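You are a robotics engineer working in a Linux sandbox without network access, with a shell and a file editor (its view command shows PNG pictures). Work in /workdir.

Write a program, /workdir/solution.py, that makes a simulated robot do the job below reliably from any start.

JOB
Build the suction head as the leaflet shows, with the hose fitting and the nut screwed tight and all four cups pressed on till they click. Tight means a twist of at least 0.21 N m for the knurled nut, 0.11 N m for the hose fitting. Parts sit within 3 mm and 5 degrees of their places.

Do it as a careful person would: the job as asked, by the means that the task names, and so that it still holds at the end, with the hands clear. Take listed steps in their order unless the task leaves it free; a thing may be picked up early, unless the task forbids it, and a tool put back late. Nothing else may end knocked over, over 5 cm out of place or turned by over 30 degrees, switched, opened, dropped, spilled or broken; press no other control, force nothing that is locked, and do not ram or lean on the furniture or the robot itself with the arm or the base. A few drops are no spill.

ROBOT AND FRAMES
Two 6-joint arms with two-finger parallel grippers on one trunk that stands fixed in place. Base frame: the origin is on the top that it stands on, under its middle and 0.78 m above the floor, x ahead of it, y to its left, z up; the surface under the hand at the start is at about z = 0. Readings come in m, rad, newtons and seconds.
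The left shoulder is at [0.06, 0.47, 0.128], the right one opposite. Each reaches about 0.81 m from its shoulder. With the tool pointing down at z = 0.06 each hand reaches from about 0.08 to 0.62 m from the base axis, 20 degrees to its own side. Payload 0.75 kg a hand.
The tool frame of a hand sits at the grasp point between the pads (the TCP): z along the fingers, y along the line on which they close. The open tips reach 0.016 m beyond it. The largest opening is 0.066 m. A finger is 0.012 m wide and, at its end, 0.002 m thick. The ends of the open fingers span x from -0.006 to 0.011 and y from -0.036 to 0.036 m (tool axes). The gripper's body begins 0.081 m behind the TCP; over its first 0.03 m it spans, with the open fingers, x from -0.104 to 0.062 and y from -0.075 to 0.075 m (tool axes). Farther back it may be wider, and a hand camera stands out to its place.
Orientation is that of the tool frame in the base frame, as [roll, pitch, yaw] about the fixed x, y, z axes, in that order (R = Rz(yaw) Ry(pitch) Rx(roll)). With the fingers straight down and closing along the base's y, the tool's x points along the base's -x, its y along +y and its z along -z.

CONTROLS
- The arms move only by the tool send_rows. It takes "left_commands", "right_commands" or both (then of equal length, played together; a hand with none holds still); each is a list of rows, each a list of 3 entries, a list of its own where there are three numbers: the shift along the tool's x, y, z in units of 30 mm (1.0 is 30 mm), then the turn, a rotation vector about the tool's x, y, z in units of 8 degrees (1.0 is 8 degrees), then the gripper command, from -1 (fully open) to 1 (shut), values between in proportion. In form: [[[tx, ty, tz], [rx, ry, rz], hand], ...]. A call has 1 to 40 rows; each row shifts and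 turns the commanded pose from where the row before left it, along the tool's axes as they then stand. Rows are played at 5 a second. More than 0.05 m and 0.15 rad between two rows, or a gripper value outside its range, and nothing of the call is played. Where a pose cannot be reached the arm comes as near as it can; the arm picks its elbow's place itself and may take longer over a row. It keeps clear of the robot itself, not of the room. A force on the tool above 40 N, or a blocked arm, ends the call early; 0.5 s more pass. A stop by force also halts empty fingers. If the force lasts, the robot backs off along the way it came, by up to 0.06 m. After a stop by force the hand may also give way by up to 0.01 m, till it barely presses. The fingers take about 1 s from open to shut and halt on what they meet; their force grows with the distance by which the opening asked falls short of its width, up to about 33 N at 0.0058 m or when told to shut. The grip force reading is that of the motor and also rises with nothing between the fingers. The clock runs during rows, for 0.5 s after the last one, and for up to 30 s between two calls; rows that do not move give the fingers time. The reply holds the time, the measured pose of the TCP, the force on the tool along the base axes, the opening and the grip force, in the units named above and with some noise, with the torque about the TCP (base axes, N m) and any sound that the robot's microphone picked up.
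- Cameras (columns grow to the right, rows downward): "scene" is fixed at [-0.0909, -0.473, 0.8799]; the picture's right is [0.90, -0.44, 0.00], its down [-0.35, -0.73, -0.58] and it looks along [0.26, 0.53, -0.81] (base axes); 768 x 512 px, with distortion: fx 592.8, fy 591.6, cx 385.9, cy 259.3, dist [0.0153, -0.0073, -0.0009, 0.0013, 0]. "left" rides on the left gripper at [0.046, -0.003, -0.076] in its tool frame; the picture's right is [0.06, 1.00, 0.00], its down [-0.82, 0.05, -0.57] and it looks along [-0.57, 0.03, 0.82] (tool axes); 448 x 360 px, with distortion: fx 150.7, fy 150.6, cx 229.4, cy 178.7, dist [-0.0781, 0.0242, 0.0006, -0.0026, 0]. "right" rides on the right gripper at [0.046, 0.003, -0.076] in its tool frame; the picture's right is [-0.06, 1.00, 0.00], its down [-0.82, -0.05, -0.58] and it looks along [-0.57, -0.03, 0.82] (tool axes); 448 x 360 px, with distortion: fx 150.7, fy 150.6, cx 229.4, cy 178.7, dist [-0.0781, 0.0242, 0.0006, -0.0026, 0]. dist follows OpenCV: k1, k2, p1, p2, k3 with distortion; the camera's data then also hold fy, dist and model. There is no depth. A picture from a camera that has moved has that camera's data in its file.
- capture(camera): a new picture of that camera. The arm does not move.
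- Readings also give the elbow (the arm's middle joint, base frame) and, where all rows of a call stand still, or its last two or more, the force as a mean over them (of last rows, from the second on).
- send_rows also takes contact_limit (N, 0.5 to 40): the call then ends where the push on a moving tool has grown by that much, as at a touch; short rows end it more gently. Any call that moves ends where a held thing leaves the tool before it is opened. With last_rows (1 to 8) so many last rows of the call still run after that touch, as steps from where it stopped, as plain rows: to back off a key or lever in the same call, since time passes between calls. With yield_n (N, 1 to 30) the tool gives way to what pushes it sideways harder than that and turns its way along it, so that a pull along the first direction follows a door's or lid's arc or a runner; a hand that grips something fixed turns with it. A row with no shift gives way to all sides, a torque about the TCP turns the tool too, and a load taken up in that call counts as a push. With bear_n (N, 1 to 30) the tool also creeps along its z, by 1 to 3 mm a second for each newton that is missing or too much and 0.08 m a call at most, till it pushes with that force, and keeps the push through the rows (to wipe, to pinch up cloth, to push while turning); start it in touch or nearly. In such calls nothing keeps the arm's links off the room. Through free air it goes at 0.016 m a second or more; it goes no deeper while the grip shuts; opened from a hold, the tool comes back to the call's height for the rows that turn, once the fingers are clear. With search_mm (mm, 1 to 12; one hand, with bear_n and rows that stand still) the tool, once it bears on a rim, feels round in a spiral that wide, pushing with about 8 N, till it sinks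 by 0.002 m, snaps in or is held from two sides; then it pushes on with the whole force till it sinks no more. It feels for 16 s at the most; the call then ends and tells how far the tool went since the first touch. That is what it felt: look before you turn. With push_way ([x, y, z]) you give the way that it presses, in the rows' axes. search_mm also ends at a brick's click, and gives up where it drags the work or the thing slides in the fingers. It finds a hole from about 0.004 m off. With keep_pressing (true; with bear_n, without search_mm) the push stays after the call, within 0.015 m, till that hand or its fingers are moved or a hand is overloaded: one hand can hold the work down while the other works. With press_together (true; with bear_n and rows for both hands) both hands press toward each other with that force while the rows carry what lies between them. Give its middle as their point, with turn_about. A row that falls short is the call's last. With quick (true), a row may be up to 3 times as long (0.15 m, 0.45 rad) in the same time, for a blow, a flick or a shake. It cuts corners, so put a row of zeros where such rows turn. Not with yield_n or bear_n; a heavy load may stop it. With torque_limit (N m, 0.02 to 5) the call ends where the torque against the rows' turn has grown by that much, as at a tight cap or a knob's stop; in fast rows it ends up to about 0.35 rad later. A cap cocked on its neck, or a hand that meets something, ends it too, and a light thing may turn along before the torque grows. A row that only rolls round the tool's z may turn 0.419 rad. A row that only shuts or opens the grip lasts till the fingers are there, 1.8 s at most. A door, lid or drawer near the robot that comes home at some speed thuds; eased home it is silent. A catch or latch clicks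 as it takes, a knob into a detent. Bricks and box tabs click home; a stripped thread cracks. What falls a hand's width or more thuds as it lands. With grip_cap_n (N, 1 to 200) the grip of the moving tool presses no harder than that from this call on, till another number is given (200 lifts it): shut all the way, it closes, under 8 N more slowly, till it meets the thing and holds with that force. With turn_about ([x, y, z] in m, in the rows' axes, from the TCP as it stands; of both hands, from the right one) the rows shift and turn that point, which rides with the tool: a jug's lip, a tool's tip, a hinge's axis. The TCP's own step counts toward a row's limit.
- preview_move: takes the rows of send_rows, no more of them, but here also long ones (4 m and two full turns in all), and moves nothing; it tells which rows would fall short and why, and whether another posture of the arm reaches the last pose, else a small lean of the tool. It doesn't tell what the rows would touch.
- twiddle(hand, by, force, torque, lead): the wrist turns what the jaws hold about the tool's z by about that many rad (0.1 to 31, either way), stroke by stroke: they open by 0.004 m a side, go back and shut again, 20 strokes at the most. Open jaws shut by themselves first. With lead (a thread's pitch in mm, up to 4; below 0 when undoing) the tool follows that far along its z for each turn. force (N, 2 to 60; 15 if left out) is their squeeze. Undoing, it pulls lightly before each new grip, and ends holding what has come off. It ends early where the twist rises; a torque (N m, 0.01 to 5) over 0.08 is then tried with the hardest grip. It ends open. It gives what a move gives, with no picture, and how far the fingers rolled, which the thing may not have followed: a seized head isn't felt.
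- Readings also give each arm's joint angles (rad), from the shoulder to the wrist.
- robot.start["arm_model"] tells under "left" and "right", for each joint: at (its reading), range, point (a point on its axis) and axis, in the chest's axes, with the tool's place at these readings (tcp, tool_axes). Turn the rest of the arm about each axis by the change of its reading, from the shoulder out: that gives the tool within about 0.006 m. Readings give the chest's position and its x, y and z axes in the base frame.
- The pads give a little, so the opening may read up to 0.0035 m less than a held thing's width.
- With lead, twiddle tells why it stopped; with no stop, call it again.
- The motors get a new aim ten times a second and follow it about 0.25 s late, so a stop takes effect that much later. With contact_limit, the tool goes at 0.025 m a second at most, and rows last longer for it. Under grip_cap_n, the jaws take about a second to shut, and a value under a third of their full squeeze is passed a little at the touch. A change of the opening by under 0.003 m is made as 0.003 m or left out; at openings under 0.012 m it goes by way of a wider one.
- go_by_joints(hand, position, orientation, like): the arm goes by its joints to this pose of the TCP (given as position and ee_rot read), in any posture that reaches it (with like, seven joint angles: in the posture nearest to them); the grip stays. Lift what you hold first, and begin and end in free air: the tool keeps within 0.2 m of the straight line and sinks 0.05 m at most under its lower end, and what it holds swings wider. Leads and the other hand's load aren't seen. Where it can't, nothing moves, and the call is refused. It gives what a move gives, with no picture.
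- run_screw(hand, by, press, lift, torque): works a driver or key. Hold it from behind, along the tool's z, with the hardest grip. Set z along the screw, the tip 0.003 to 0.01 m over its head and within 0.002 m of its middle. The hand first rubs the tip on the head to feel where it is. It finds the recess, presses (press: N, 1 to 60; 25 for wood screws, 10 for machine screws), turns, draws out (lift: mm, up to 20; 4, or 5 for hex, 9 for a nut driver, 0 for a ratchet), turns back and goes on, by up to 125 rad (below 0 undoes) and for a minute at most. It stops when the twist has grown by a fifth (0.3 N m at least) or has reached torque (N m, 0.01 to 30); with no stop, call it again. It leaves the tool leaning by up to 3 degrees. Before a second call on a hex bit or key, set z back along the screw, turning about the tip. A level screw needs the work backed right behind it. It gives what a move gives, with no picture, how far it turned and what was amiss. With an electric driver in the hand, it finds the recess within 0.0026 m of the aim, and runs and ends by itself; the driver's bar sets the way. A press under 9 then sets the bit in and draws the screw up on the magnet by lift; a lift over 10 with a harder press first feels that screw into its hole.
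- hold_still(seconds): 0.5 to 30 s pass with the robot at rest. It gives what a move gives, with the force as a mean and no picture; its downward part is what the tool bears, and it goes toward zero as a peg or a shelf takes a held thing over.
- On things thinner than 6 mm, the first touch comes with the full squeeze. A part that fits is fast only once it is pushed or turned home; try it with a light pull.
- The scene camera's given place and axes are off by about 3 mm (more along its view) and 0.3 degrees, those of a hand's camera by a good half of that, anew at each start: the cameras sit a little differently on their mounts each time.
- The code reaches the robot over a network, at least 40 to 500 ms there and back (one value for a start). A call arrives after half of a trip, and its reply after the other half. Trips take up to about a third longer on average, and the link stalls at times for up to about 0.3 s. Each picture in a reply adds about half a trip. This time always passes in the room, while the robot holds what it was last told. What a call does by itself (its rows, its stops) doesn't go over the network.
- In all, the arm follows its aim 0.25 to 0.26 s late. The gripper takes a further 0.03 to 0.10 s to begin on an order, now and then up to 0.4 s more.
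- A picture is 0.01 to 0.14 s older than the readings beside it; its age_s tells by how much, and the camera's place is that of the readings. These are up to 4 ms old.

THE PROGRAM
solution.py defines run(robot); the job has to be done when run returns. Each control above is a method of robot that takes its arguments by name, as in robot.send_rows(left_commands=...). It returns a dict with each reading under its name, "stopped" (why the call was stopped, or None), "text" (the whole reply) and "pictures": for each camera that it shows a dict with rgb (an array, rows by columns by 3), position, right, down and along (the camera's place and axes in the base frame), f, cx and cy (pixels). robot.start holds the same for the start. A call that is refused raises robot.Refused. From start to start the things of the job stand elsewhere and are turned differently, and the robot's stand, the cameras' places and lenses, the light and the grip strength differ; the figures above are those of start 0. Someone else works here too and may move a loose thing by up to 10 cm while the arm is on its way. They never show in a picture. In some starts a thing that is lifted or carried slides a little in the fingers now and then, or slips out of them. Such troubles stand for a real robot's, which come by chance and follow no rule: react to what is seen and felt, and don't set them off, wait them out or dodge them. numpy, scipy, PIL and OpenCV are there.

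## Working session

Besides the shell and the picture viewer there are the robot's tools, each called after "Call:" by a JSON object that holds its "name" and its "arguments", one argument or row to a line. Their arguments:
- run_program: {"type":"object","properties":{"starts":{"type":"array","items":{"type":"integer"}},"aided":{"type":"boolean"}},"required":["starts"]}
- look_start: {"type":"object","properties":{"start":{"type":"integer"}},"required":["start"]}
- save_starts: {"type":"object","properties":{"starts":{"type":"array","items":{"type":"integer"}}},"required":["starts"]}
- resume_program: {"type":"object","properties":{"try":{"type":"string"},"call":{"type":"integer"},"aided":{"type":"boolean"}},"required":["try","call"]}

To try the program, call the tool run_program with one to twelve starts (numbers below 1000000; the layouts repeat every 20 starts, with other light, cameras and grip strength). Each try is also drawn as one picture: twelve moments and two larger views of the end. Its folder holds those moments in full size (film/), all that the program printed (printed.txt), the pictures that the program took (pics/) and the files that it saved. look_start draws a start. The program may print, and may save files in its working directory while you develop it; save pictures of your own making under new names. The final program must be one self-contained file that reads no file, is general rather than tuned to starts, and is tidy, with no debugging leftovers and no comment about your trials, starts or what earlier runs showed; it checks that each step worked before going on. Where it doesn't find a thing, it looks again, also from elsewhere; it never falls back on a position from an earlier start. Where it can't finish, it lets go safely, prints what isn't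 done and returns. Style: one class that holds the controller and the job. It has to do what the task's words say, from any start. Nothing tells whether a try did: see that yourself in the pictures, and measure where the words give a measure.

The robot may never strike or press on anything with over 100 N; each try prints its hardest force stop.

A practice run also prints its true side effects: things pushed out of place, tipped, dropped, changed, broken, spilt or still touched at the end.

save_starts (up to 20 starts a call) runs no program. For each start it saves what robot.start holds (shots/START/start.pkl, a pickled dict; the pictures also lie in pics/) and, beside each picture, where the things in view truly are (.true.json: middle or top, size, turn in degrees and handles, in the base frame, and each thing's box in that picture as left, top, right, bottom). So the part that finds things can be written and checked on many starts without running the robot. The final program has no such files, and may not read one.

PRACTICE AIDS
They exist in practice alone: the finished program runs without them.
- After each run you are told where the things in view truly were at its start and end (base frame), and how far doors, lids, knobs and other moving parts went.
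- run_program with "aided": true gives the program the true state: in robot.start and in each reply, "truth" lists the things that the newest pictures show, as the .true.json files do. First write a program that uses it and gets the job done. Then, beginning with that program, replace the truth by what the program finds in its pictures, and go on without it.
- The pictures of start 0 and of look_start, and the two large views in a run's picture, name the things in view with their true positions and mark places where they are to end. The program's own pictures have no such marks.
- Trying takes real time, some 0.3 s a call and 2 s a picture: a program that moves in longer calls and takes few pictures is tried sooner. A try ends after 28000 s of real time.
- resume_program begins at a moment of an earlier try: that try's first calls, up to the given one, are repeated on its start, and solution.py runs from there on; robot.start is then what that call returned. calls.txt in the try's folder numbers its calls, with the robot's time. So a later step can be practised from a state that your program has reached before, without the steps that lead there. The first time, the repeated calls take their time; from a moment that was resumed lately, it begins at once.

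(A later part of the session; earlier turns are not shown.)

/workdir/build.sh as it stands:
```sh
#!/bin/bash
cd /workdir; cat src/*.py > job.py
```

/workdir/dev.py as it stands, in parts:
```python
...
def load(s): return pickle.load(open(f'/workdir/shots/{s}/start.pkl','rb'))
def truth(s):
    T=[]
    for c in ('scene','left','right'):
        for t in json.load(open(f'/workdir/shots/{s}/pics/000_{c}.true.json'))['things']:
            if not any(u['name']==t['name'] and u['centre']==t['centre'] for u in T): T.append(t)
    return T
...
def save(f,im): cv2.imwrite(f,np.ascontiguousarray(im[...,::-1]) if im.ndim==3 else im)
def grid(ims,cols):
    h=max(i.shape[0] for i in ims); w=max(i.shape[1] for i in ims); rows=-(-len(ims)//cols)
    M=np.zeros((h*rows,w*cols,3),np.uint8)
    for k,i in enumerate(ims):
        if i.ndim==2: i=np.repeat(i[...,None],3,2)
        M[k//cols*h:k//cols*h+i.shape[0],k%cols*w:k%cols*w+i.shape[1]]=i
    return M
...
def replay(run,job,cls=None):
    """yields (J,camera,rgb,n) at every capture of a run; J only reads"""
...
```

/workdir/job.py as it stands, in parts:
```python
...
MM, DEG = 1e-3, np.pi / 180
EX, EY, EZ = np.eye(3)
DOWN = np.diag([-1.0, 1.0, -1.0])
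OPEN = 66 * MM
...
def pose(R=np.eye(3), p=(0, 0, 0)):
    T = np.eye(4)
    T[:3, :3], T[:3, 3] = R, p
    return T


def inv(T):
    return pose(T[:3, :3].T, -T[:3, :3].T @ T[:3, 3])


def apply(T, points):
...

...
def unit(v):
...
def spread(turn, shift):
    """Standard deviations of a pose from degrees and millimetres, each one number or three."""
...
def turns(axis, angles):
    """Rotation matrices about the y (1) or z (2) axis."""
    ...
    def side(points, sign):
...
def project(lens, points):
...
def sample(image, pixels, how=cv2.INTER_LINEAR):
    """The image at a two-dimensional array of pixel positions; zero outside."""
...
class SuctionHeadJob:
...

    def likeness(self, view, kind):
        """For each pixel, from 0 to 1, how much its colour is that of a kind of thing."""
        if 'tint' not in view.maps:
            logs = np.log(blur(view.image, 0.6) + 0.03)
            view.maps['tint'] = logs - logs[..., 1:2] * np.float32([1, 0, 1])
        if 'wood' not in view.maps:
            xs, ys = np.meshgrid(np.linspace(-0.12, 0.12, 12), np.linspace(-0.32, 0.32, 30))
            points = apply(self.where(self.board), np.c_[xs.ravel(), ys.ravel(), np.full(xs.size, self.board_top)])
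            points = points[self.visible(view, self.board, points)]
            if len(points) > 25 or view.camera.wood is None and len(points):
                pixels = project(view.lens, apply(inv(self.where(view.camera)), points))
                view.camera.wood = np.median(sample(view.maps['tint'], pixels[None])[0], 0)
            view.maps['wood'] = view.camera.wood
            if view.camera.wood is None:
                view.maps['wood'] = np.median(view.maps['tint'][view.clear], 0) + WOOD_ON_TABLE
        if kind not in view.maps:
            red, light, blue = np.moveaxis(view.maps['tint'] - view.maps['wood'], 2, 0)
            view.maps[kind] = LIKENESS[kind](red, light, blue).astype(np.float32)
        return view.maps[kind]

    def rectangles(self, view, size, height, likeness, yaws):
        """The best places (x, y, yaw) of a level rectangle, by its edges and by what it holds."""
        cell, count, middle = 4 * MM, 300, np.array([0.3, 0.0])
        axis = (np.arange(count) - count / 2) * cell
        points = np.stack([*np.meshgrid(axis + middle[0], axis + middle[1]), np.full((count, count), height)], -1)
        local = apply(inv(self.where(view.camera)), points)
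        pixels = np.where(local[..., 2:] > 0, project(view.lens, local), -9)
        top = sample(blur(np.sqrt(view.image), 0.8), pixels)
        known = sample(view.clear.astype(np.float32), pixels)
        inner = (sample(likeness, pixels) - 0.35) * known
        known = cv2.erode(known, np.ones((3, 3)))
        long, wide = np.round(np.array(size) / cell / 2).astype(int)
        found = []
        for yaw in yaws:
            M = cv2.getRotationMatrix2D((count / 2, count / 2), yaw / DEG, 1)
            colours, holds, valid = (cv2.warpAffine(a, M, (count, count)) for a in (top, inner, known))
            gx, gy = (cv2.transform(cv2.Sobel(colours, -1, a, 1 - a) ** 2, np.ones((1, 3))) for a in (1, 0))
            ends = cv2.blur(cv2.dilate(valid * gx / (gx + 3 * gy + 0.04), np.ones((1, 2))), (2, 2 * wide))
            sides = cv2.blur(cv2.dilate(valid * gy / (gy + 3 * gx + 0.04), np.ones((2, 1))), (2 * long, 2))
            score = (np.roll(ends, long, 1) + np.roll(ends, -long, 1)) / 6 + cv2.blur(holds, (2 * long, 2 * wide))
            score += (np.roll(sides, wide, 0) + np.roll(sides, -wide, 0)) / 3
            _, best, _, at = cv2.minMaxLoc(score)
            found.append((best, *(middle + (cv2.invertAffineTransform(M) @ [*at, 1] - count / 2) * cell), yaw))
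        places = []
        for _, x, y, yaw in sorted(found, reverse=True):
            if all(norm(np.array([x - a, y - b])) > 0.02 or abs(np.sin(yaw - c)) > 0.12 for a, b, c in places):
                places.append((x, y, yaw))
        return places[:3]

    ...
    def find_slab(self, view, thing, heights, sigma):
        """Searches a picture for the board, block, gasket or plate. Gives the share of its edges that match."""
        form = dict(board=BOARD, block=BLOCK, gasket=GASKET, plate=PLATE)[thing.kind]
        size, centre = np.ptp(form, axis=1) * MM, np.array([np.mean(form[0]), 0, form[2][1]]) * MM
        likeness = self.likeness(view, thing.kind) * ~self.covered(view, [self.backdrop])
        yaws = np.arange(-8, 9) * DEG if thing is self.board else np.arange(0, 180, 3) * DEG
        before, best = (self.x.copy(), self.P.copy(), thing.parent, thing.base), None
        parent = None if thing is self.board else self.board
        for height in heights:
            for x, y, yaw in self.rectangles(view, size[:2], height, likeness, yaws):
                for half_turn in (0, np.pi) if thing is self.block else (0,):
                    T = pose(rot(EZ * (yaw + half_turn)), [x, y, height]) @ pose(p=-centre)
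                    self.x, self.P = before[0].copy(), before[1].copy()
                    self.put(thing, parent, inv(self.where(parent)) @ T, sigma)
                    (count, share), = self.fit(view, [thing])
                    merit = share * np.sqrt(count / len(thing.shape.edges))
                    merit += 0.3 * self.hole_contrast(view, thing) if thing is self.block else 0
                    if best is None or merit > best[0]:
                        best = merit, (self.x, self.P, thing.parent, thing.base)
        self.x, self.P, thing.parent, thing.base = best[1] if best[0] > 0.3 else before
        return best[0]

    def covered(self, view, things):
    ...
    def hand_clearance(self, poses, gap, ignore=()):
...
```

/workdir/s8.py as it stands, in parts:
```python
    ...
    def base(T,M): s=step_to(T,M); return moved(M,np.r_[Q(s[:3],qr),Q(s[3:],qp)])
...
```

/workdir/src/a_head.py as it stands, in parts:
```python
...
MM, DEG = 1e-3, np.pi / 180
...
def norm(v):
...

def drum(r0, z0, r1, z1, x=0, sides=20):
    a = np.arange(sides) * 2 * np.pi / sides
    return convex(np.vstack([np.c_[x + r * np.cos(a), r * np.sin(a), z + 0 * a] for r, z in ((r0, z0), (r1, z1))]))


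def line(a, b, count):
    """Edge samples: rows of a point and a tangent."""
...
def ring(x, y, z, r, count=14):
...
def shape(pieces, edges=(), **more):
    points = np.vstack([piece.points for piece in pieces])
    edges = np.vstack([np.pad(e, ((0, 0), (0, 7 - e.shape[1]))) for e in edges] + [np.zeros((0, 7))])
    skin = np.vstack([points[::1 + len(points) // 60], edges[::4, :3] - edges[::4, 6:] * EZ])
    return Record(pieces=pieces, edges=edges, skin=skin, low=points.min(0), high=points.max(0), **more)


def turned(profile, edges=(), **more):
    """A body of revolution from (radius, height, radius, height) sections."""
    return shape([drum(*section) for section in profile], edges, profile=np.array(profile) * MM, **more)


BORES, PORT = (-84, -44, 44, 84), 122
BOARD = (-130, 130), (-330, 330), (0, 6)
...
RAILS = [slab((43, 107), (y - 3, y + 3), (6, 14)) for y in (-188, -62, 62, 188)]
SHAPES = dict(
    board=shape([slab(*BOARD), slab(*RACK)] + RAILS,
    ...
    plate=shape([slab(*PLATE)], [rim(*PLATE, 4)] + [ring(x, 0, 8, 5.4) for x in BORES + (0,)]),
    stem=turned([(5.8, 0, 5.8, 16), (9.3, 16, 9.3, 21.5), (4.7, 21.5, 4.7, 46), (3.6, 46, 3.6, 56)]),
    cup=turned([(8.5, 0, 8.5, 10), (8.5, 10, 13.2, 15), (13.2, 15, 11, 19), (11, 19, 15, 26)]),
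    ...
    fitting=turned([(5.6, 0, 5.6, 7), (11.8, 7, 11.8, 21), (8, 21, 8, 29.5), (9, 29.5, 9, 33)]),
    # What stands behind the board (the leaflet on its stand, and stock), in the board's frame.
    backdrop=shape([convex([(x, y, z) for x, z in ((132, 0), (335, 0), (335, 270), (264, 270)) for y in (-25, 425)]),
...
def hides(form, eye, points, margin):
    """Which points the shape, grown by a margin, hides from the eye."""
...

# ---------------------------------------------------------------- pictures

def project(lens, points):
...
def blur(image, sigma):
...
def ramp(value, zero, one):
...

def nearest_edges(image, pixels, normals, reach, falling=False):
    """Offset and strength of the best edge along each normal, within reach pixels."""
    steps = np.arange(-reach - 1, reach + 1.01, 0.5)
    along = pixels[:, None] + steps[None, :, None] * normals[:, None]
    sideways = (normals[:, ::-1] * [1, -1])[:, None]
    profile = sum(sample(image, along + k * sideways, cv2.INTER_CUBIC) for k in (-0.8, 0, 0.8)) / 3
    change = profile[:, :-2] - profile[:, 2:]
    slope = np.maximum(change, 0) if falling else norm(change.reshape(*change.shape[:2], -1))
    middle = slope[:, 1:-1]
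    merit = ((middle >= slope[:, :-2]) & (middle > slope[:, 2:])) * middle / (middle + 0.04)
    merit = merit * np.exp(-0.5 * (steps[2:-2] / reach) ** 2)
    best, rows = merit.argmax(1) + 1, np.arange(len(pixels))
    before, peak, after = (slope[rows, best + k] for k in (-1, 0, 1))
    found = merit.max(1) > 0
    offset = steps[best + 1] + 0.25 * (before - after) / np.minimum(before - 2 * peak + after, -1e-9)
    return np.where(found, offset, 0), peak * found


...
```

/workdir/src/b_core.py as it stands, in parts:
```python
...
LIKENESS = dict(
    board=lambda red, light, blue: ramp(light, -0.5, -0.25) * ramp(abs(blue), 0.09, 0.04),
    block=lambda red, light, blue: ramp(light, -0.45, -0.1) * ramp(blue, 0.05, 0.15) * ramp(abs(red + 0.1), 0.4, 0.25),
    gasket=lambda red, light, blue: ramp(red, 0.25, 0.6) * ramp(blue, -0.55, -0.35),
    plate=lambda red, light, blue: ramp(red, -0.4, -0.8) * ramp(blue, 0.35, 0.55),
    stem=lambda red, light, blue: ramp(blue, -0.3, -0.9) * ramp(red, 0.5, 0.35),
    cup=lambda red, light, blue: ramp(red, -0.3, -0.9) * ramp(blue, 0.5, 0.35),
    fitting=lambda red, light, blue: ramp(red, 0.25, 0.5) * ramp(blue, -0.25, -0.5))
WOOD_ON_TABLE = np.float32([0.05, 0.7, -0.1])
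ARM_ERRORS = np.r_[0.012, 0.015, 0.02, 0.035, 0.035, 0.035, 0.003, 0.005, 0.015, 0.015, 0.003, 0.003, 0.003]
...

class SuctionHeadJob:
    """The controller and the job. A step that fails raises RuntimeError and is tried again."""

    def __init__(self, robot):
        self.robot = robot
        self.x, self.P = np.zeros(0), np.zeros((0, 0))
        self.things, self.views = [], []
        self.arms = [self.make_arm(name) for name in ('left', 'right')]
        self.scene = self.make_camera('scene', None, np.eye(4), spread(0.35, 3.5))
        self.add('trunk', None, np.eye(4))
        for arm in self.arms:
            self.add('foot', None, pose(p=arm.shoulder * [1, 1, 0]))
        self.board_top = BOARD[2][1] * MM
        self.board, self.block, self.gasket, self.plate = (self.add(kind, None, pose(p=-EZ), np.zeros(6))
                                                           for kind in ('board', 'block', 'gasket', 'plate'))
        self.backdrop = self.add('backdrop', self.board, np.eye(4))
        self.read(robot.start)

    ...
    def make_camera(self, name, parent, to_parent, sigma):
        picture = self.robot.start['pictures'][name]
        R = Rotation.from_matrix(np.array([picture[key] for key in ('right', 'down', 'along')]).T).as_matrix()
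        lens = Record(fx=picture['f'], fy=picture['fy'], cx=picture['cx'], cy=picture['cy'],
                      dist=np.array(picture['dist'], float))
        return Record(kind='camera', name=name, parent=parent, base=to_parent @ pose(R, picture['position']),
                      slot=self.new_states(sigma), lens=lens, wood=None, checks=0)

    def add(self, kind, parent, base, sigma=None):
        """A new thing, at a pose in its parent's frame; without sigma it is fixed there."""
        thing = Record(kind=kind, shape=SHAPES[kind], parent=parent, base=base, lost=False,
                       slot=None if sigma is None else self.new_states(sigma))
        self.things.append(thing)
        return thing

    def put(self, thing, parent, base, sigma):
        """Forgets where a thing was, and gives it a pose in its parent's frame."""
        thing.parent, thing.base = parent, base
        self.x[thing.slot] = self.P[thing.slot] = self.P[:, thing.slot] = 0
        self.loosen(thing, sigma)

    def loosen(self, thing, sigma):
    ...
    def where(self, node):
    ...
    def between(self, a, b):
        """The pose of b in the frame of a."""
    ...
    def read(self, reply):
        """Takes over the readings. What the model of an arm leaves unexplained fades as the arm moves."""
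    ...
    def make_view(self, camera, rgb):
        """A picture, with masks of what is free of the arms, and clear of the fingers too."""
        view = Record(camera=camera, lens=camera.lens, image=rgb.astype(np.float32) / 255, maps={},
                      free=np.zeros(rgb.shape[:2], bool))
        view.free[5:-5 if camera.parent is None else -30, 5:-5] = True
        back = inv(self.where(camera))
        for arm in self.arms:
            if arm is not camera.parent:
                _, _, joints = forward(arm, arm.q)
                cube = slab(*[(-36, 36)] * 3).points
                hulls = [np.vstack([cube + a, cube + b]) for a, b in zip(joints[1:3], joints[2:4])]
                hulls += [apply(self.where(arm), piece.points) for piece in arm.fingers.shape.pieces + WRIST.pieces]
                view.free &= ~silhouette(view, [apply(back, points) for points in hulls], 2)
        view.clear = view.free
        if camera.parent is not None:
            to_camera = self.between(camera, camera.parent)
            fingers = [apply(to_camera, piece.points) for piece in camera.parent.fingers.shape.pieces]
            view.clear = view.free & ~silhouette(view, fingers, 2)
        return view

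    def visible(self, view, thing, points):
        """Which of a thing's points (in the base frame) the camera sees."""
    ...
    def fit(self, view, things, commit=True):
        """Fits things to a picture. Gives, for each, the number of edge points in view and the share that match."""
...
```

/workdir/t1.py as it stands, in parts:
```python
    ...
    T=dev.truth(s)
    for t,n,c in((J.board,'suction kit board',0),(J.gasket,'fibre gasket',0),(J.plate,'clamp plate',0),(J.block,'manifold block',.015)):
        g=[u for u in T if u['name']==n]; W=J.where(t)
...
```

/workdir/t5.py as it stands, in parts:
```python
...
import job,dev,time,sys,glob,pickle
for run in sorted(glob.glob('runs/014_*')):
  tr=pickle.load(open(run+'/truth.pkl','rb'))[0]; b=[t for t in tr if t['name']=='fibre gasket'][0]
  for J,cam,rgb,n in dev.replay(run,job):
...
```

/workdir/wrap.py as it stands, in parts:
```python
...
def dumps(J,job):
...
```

```bash
cd /workdir; python3 - <<'EOF'
p='src/b_core.py'; s=open(p).read()
s=s.replace("np.float32([0.05, 0.7, -0.1])","np.float32([0.065, 0.55, -0.09])")
s=s.replace("""        self.board, self.block, self.gasket, self.plate = (self.add(kind, None, pose(p=-EZ), np.zeros(6))
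                                                           for kind in ('board', 'block', 'gasket', 'plate'))
""","""        self.slabs = [self.add(kind, None, pose(p=-EZ), np.zeros(6)) for kind in ('board', 'block', 'gasket', 'plate')]
        self.board, self.block, self.gasket, self.plate = self.slabs
""")
s=s.replace("base=base, lost=False,","base=base, lost=sigma is not None,")
s=s.replace("        thing.parent, thing.base = parent, base\n","        thing.parent, thing.base, thing.lost = parent, base, False\n")
open(p,'w').write(s)
p='src/c_find.py'; s=open(p).read()
old=s[s.index("        if 'wood' not in view.maps:"):s.index("        if kind not in view.maps:")]
s=s.replace(old,"""        if kind == 'board':
            view.camera.wood = np.median(view.maps['tint'][view.clear], 0) + WOOD_ON_TABLE
        elif view.wood is None:
            xs, ys = np.meshgrid(np.linspace(-0.12, 0.12, 12), np.linspace(-0.32, 0.32, 30))
            points = apply(self.where(self.board), np.c_[xs.ravel(), ys.ravel(), np.full(xs.size, self.board_top)])
            points = points[self.visible(view, self.board, points)]
            if len(points) > 25:
                pixels = project(view.lens, apply(inv(self.where(view.camera)), points))
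                view.camera.wood = np.median(sample(view.maps['tint'], pixels[None])[0], 0)
            view.wood = view.camera.wood
""").replace("view.maps['tint'] - view.maps['wood']","view.maps['tint'] - (view.camera.wood if view.wood is None else view.wood)")
s=s.replace("thing.parent, thing.base), None","thing.parent, thing.base, thing.lost), None").replace("(self.x, self.P, thing.parent, thing.base)\n","(self.x, self.P, thing.parent, thing.base, False)\n").replace("self.x, self.P, thing.parent, thing.base = best[1]","self.x, self.P, thing.parent, thing.base, thing.lost = best[1]")
open(p,'w').write(s)
p='src/b_core.py'; s=open(p).read()
s=s.replace("maps={},\n","maps={}, wood=None,\n").replace("wood=None, checks=0","wood=WOOD, checks=0").replace("WOOD_ON_TABLE = ","WOOD, WOOD_ON_TABLE = np.float32([0.1, -0.55, -0.2]), ")
open(p,'w').write(s)
EOF
cat > src/e_look.py <<'EOF'

    # ------------------------------------------------------------ looking

    def observe(self, camera):
        """Takes a picture and fits the large things to it. Those that it doesn't show in their places are lost."""
        view = self.snap(camera)
        arm = camera.parent
        if arm is not None and arm.held is None and camera.checks < 3:
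            before = self.x.copy(), self.P
            (_, share), = self.fit(Record(**{**vars(view), 'clear': view.free, 'maps': {}}), [arm.fingers])
            if share > 0.7:
                camera.checks += 1
            else:
                self.x, self.P = before
        things = [thing for thing in self.slabs if not thing.lost]
        view.scores = {}
        while things:
            before = self.x.copy(), self.P
            scores = self.fit(view, things)
            view.scores.update({thing.kind: score for thing, score in zip(things, scores)})
            misfit = [(0.55 - share) * min(count, 60) for count, share in scores]
            if max(misfit) <= 0:
                break
            self.x, self.P = before
            things.pop(np.argmax(misfit))
        view.eye = self.between(self.board, camera)
        self.likeness(view, 'stem')
        self.views.append(view)
        return view

    def viewpoint(self, arm, point, side=0.0, ignore=()):
        """The best tool pose for a close look at a point, and its merit; side sets the camera off to one side."""
        yaw, tilt, span = (a.ravel() for a in np.meshgrid(np.arange(-180, 180, 15) * DEG, np.arange(-10, 41, 10) * DEG,
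                                                           [0.125, 0.15, 0.18, 0.23]))
        poses = np.tile(np.eye(4), (len(yaw), 1, 1))
        poses[:, :3, :3] = turns(2, yaw) @ DOWN @ turns(1, -tilt)
        lens = arm.camera.base[:3, 3]
        poses[:, :3, 3] = point - np.einsum('nij,nj->ni', poses[:, :3, :3], lens + span[:, None] * unit(np.array([-0.1, side, 1])))
        q, comfort = self.comfort(arm, poses)
        merit = np.minimum(comfort, 0.25) - 4 * span - 0.3 * abs(tilt) - 0.15 * abs(q - arm.q).max(1)
        for k in np.argsort(-np.where(comfort > 0.1, merit, -9))[:150]:
            if comfort[k] > 0.1 and self.hand_clearance(poses[k:k + 1], OPEN)[0] > 0.015:
                return poses[k], merit[k]
        return None, -9
EOF
./build.sh
cat > t6.py <<'EOF'
# builds frozen-view data sets v/ds_NN.pkl
from job import *
import job,dev,time,sys,glob,pickle,wrap
from t1 import overlay
class Off(SuctionHeadJob):
    def snap(s,cam): return s.make_view(cam,s.rgb)
for run in sorted(glob.glob('runs/014_*')):
  tr,parts,looks=pickle.load(open(run+'/truth.pkl','rb')); looks=dict(looks); V=[]; bad=[]; t0=time.time()
  for J,cam,rgb,n in dev.replay(run,job,Off):
    J.rgb=rgb
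    if cam is J.scene:
        v=J.make_view(cam,rgb)
        m=[J.find_slab(v,J.board,[.006],spread([.05,.05,1],[6,6,.1])),J.find_slab(v,J.gasket,[.017],spread([.1,.1,2],[6,6,.2])),J.find_slab(v,J.plate,[.022],spread([.1,.1,2],[6,6,.2])),J.find_slab(v,J.block,[.037],spread([3,3,2],[6,6,3]))]
        for t in J.slabs[1:]: J.loosen(t,spread(.3,1.))
    v=J.observe(cam); v.maps={}; v.image=rgb; v.look=looks.get(n); v.n=n; v.name=cam.name; v.camera=None; V.append(v); J.views=[]
    bad+=[(n,k,c,round(s,2)) for k,(c,s) in v.scores.items() if c>20 and s<.65]
  b=[t for t in tr if t['name']=='fibre gasket'][0]; c=[t for t in tr if t['name']=='clamp plate'][0]; B=(np.add(b['centre'],c['centre'])/2-[.075,0,0])*[1,1,0]
  print(run,np.round(m,2),J.gasket.base[:2,3]*1000+J.x[J.gasket.slot][3:5]*1000,(J.where(J.board)[:3,3]-B)*1000,[a.camera.checks for a in J.arms],bad,round(time.time()-t0,1))
  pickle.dump((wrap.dumps(J,job),V,parts,B),open(f'v/ds_{run[-2:]}.pkl','wb'))
EOF
python3 t6.py
```

```text
runs/014_start21 [0.8 0.9 0.8 1.1] [ 75.3 125.3] [-6.3  1.5  0. ] [3, 3] [(15, 'plate', 72, 0.56)] 2.5
runs/014_start22 [0.9 0.8 0.8 1.3] [ 75.1 125.2] [-0.6 -2.8  0. ] [3, 3] [(15, 'plate', 81, 0.56), (37, 'plate', 23, 0.5), (39, 'plate', 131, 0.58), (41, 'block', 62, 0.61), (41, 'plate', 133, 0.5), (43, 'plate', 168, 0.57), (54, 'plate', 64, 0.56)] 2.5
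runs/014_start24 [0.8 0.8 0.8 1.3] [ 75.2 125.3] [ 2.4  0.7 -0. ] [3, 3] [(68, 'plate', 68, 0.63)] 2.5
runs/014_start25 [0.8 0.8 0.7 1.3] [ 75.1 125.4] [-4.7  1.3 -0. ] [3, 3] [(7, 'block', 53, 0.53), (7, 'gasket', 54, 0.51), (68, 'plate', 37, 0.58)] 2.7
runs/014_start26 [0.7 0.7 0.8 1.3] [ 75.1 125.3] [-1.5  1.5 -0. ] [3, 3] [] 2.7
runs/014_start28 [0.8 0.9 0.8 0.8] [ 75.5 125.4] [ 1.7 -0.5 -0. ] [3, 3] [(7, 'gasket', 39, 0.46), (9, 'gasket', 42, 0.45)] 2.6
runs/014_start29 [0.8 1.  0.8 0.9] [ 75.3 125.4] [ 3.8 -0.3 -0. ] [3, 3] [(7, 'board', 157, 0.63), (15, 'plate', 73, 0.45), (18, 'block', 85, 0.34), (29, 'block', 76, 0.55), (29, 'plate', 138, 0.43), (31, 'plate', 194, 0.63), (64, 'plate', 73, 0.56)] 2.8
runs/014_start30 [0.7 0.7 0.9 1.3] [ 75.  125.3] [-1.4 -2.8  0. ] [3, 3] [] 2.8
runs/014_start32 [0.8 1.  0.8 0.9] [ 75.3 125.3] [-0.6  2.7 -0. ] [3, 3] [] 2.7
runs/014_start33 [0.8 1.  0.8 0.9] [ 75.2 125.3] [-4.1 -2.4 -0. ] [3, 3] [(48, 'board', 45, 0.4), (48, 'plate', 106, 0.49), (50, 'board', 89, 0.55)] 2.6
```

```bash
cd /workdir; cat > t7.py <<'EOF'
from job import *
import job,dev,time,sys,glob,pickle,wrap
name=sys.argv[1]; ims=[]
for f in sorted(glob.glob('v/ds_*.pkl')):
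    _,V,parts,B=pickle.load(open(f,'rb'))
    for v in V:
        if v.look and v.look['name'].endswith(name) and (name in('nut','ting') or v.look['tilt']>20 or len(ims)%5==0):
            u=project(v.lens,apply(inv(v.eye),np.array(v.look['centre'])-B)); w=32 if name!='stem' else 42
            ims.append(dev.big(cv2.getRectSubPix(v.image,(2*w,2*w),tuple(u)),128/w))
dev.save('v/a.png',dev.grid(ims[:24],6))
EOF
python3 t7.py ting; cp v/a.png v/b.png; python3 t7.py nut
```

```text
(no output)
```

View /workdir/v/b.png

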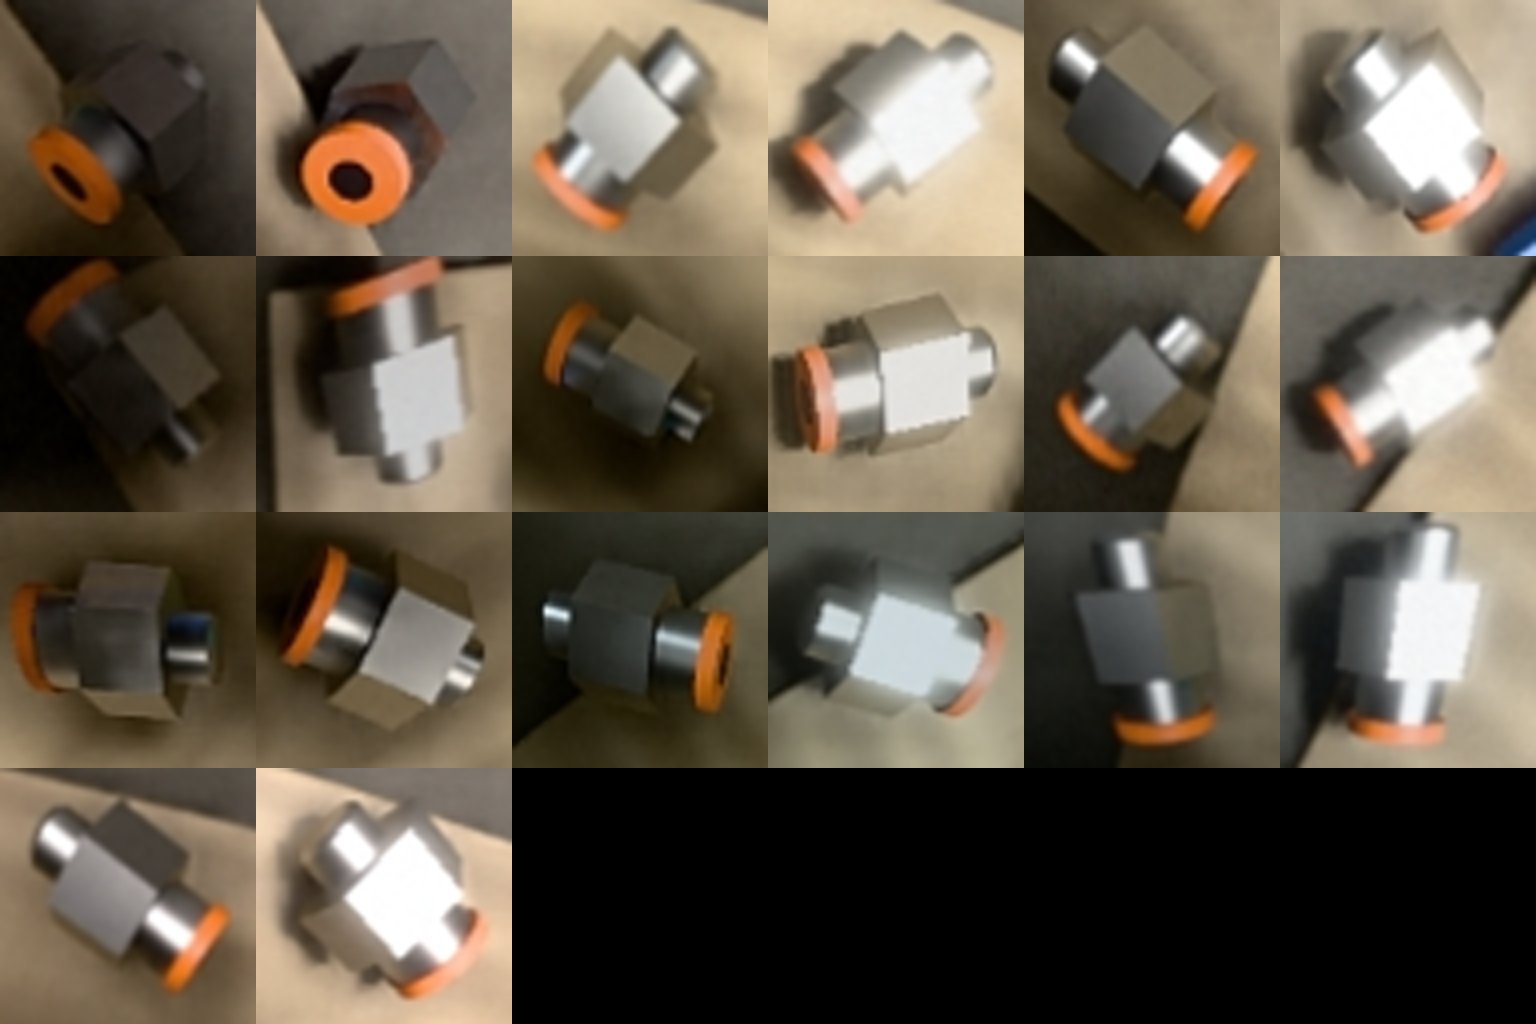

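View /workdir/v/a.png

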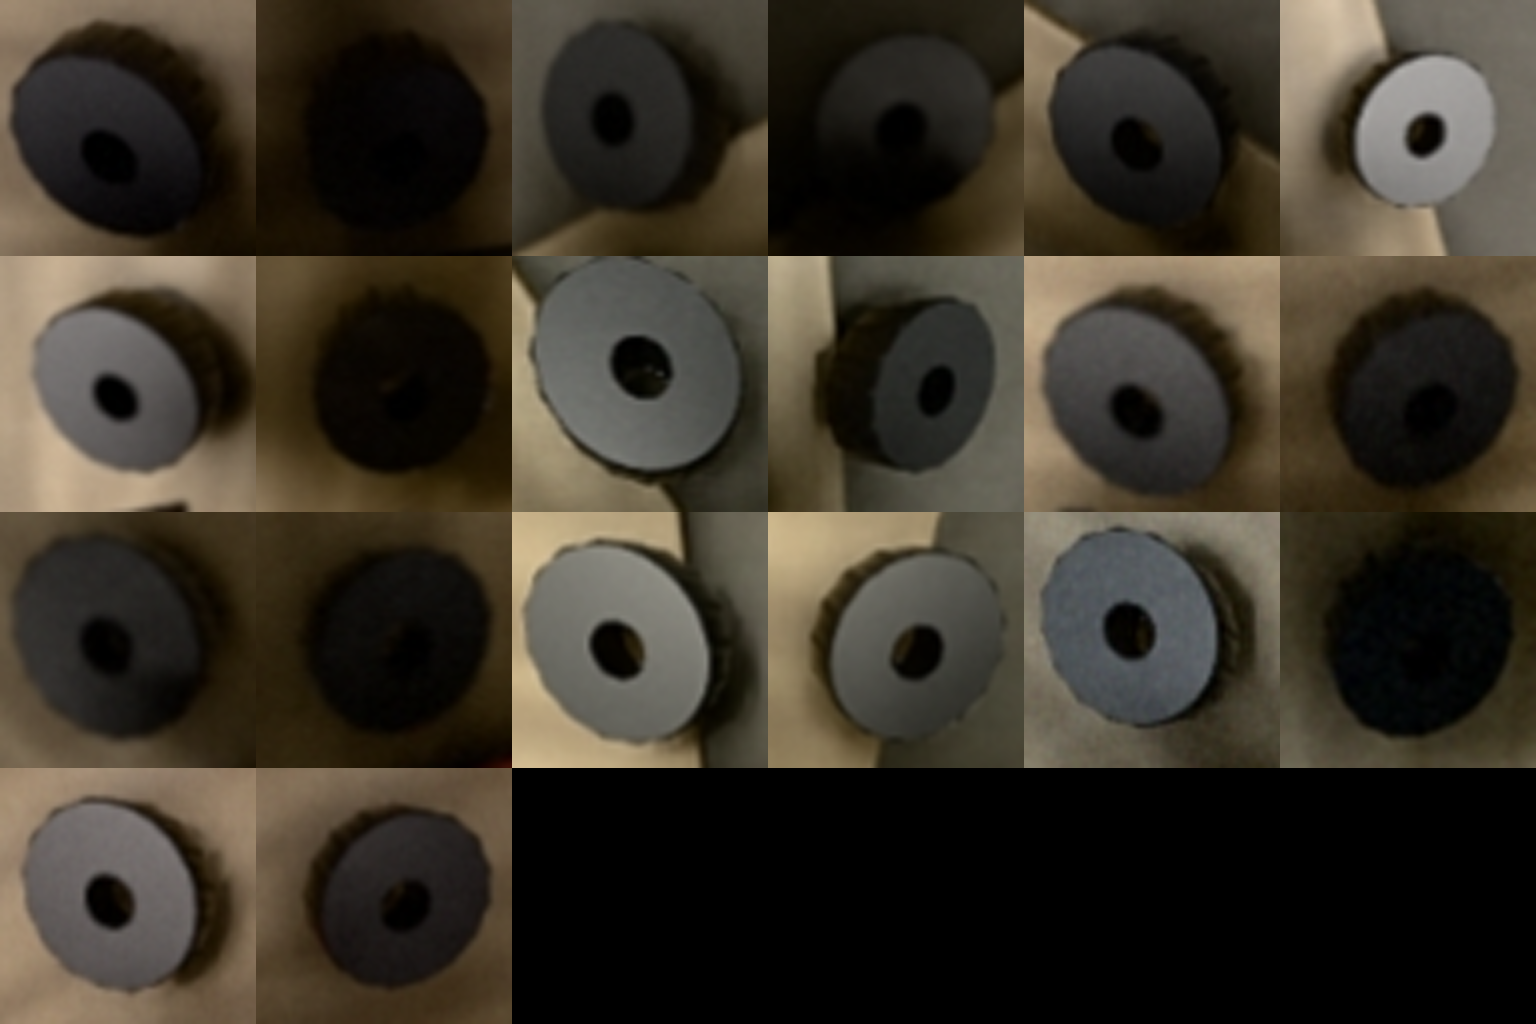

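```bash
cd /workdir; python3 - <<'EOF'
import pickle,numpy as np
st,calls=pickle.load(open('runs/014_start24/calls.pkl','rb'))
last=None
for n,k,kw,r in calls:
    c=[t['centre'] for t in r.get('truth',[]) if t['name']=='bellows cup' and abs(t['centre'][0]-.3)<.02 and t['centre'][1]>-.12]
    if c and c!=last: print(n,k,r.get('clock'),c,r.get('left_position'),r.get('right_position')); last=c
for n,k,kw,r in calls[46:60]:
    if k!='capture': print(n,r.get('clock'),r.get('left_position'),r.get('right_position'))
EOF
python3 - <<'EOF'
p='/workdir/src/a_head.py'; s=open(p).read()
s=s.replace('''def drum(r0, z0, r1, z1, x=0, sides=20):
    a = np.arange(sides) * 2 * np.pi / sides''','''def drum(r0, z0, r1, z1, x=0, sides=20):
    a = (np.arange(sides) + 0.5) * 2 * np.pi / sides''')
old=s[s.index("def turned("):s.index("BORES, PORT")]
s=s.replace(old,'''def turned(profile, pieces=(), edges=(), coloured=slice(None), **more):
    """A round part from (radius, height, radius, height) sections; rests are the tilts at which it can lie."""
    drums = [drum(*section) for section in profile]
    rings = [ring(0, 0, z, r, int(2.5 * r)) for r, z in np.unique(np.reshape(profile, (-1, 2)), axis=0)]
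    return shape(drums + list(pieces), rings + list(edges), profile=np.array(profile, float),
                 coloured=shape(drums[coloured] or drums), tinted=len(drums[coloured]) > 0, **more)


def ridges(prism):
    """The edges of an upright prism."""
    low, high = np.split(prism.points / MM, 2)
    return [line(a, b, 5) for starts, ends in ((low, np.roll(low, 1, 0)), (high, np.roll(high, 1, 0)), (low, high))
            for a, b in zip(starts, ends)]


''')
old=s[s.index("    stem=turned("):s.index("    # What stands behind")]
s=s.replace(old,'''    stem=turned([(5.8, 0, 5.8, 16), (9.3, 16, 9.3, 21.5), (4.7, 21.5, 4.7, 46), (3.6, 46, 3.6, 56)], rests=(0, 92)),
    cup=turned([(8.5, 0, 8.5, 10), (8.5, 10, 13.2, 15), (13.2, 15, 11, 19), (11, 19, 15, 26)], rests=(0, 73, 180)),
    nut=turned([(14.7, 0, 14.7, 20)], [], [ring(0, 0, z, 4, 12) for z in (0, 20)], slice(0), rests=(0, 24, 90)),
    fitting=turned([(5.6, 0, 5.6, 7), (8, 21, 8, 29.5), (9, 29.5, 9, 33)], [HEXAGON], ridges(HEXAGON), slice(2, 3),
                   rests=(0, 55, 90, 180)),
''')
s=s.replace("SHAPES = dict(","HEXAGON = drum(12.7, 7, 12.7, 21, sides=6)\nSHAPES = dict(")
s=s.replace("    skin = np.vstack([points[::1 + len(points) // 60], edges[::4, :3] - edges[::4, 6:] * EZ])","    skin = np.vstack([points[::1 + len(points) // 100], (edges[:, :3] - edges[:, 6:] * EZ)[edges[:, 6] > 0][::4]])")
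s=s.replace('''# ---------------------------------------------------------------- pictures
''','''def outline(form, eye):
    """The edges of a round part that an eye sees: points, normals across the view, and on which side its colour is."""
    side = unit(np.cross(EZ, eye))
    flanks = [line(s * r0 * side + z0 * EZ, s * r1 * side + z1 * EZ, int(np.ceil((z1 - z0) / 2.5)))
              for r0, z0, r1, z1 in form.profile for s in (-1, 1)]
    edges = np.vstack([form.edges[:, :6]] + flanks)
    edges = edges[~hides(form, eye, edges[:, :3], -0.15 * MM)]
    points, normals = edges[:, :3], np.cross(edges[:, 3:], unit(edges[:, :3] - eye))
    beside = np.vstack([points + s * 0.7 * MM * unit(normals) for s in (-1, 1)])
    inner, outer = np.split(hides(form.coloured, eye, 3 * beside - 2 * eye, 0) * form.tinted, 2)
    return points, normals, inner.astype(float) - outer


# ---------------------------------------------------------------- pictures
''')
s=s.replace('''def nearest_edges(image, pixels, normals, reach, falling=False):''','''def edge_field(image, colour):
    """For each pixel: the doubled direction of its edge, whatever the contrast, and the fall of a colour."""
    smooth = np.log(blur(image, 0.7) + 0.05)
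    gx, gy = (cv2.Sobel(smooth, -1, a, 1 - a) / 8 for a in (1, 0))
    xx, xy, yy = ((a * b).sum(2) for a, b in ((gx, gx), (gx, gy), (gy, gy)))
    level = cv2.dilate(xx + yy, np.ones((3, 3))) + np.float32(0.05 ** 2)
    return np.dstack([(xx - yy) / level, 2 * xy / level] + [cv2.Sobel(colour, -1, a, 1 - a) / -3 for a in (1, 0)])


def nearest_edges(image, pixels, normals, reach):''').replace("slope = np.maximum(change, 0) if falling else norm(change.reshape(*change.shape[:2], -1))","slope = norm(change)")
open(p,'w').write(s)

p='/workdir/src/c_find.py'; s=open(p).read()
old=s[s.index("    def likeness("):s.index("    def rectangles(")]
s=s.replace(old,'''    def take_white(self, view):
        """Takes the colour of the board's wood, beside which all other colours are judged."""
        if self.board.lost:
            view.camera.wood = np.median(tint(view.image)[view.clear], 0) + WOOD_ON_TABLE
        else:
            xs, ys = np.meshgrid(np.linspace(-0.12, 0.12, 12), np.linspace(-0.32, 0.32, 30))
            points = apply(self.where(self.board), np.c_[xs.ravel(), ys.ravel(), np.full(xs.size, self.board_top)])
            points = points[self.visible(view, self.board, points)]
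            if len(points) > 25:
                pixels = project(view.lens, apply(inv(self.where(view.camera)), points))
                view.camera.wood = np.median(tint(sample(view.image, pixels[None]), 0.1)[0], 0)
        view.wood = view.camera.wood

''')
s=s.replace("""        likeness = self.likeness(view, thing.kind) * ~self.covered(view, [self.backdrop])
""","""        self.take_white(view)
        colour = likeness(view.image, view.wood, thing.kind) * ~self.covered(view, [self.backdrop])
""").replace("height, likeness, yaws):\n                for","height, colour, yaws):\n                for").replace("size, height, likeness, yaws)","size, height, colour, yaws)").replace("sample(likeness, pixels)","sample(colour, pixels)")
open(p,'w').write(s)
p='/workdir/src/b_core.py'; s=open(p).read()
s=s.replace("    fitting=lambda red, light, blue: ramp(red, 0.25, 0.5) * ramp(blue, -0.25, -0.5))\n","""    nut=lambda red, light, blue: ramp(light - cv2.blur(light, (61, 61)), -0.3, -0.7) * ramp(abs(red + 0.1), 0.45, 0.3),
    fitting=lambda red, light, blue: ramp(red, 0.3, 0.55) * ramp(blue, -0.2, -0.45))
""")
s=s.replace('''

class SuctionHeadJob:''','''

def tint(image, sigma=0.6):
    logs = np.log(blur(image, sigma) + 0.03)
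    return logs - logs[..., 1:2] * np.float32([1, 0, 1])


def likeness(image, wood, kind):
    """For each pixel, from 0 to 1, how much its colour is that of a kind of thing."""
    return LIKENESS[kind](*np.moveaxis(tint(image) - wood, 2, 0)).astype(np.float32)


class SuctionHeadJob:''').replace("self.things, self.views = [], []","self.things = []")
open(p,'w').write(s)
p='/workdir/src/e_look.py'; s=open(p).read()
s=s.replace("""        self.likeness(view, 'stem')
        self.views.append(view)
""","""        self.take_white(view)
        view.maps = {}
""")
open(p,'w').write(s)
EOF
cat > t8.py <<'EOF'
from job import *
import job,dev,time,sys,glob,pickle,wrap
ims=[]
for name,kind in (('stem','stem'),('cup','cup'),('ting','fitting')):
  row=[]
  for f in sorted(glob.glob('v/ds_*.pkl')):
    _,V,parts,B=pickle.load(open(f,'rb'))
    L=[v for v in V if v.look and v.look['name'].endswith(name)]; v=sorted(L,key=lambda v:-v.look['tilt'])[len(row)%2]
    u=project(v.lens,apply(inv(v.eye),np.array(v.look['centre'])-B)); w=32 if name!='stem' else 40
    im=cv2.getRectSubPix(v.image,(2*w,2*w),tuple(u)); l=likeness(im.astype(np.float32)/255,v.wood,kind)
    row.append(np.vstack([dev.big(im,80/w),np.repeat(dev.big((l*255).astype(np.uint8),80/w)[...,None],3,2)]))
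  ims+=row
dev.save('v/a.png',dev.grid(ims,10))
EOF
./build.sh; python3 t6.py >/dev/null; python3 t8.py
```

```text
1 go_by_joints 0.9 [[0.304, -0.045, 0.019]] [0.2783, 0.0767, 0.2803] [0.32, -0.1476, 0.2279]
67 send_rows 114.0 [[0.289, -0.09, 0.019]] [0.2584, 0.4687, 0.2354] [0.3584, -0.0251, 0.0624]
48 82.3 [0.2613, 0.468, 0.2369] [0.2598, -0.4693, 0.2392]
49 85.1 [0.2607, 0.468, 0.236] [0.237, -0.2743, 0.0594]
51 87.6 [0.2603, 0.4681, 0.2358] [0.2596, -0.3531, 0.0604]
53 90.5 [0.2599, 0.4682, 0.2357] [0.3556, -0.2673, 0.0596]
55 92.9 [0.2596, 0.4683, 0.2356] [0.413, -0.3265, 0.0595]
57 96.0 [0.2594, 0.4683, 0.2355] [0.3876, -0.2254, 0.0574]
59 99.2 [0.2594, 0.4681, 0.2354] [0.4464, -0.2862, 0.0587]
```

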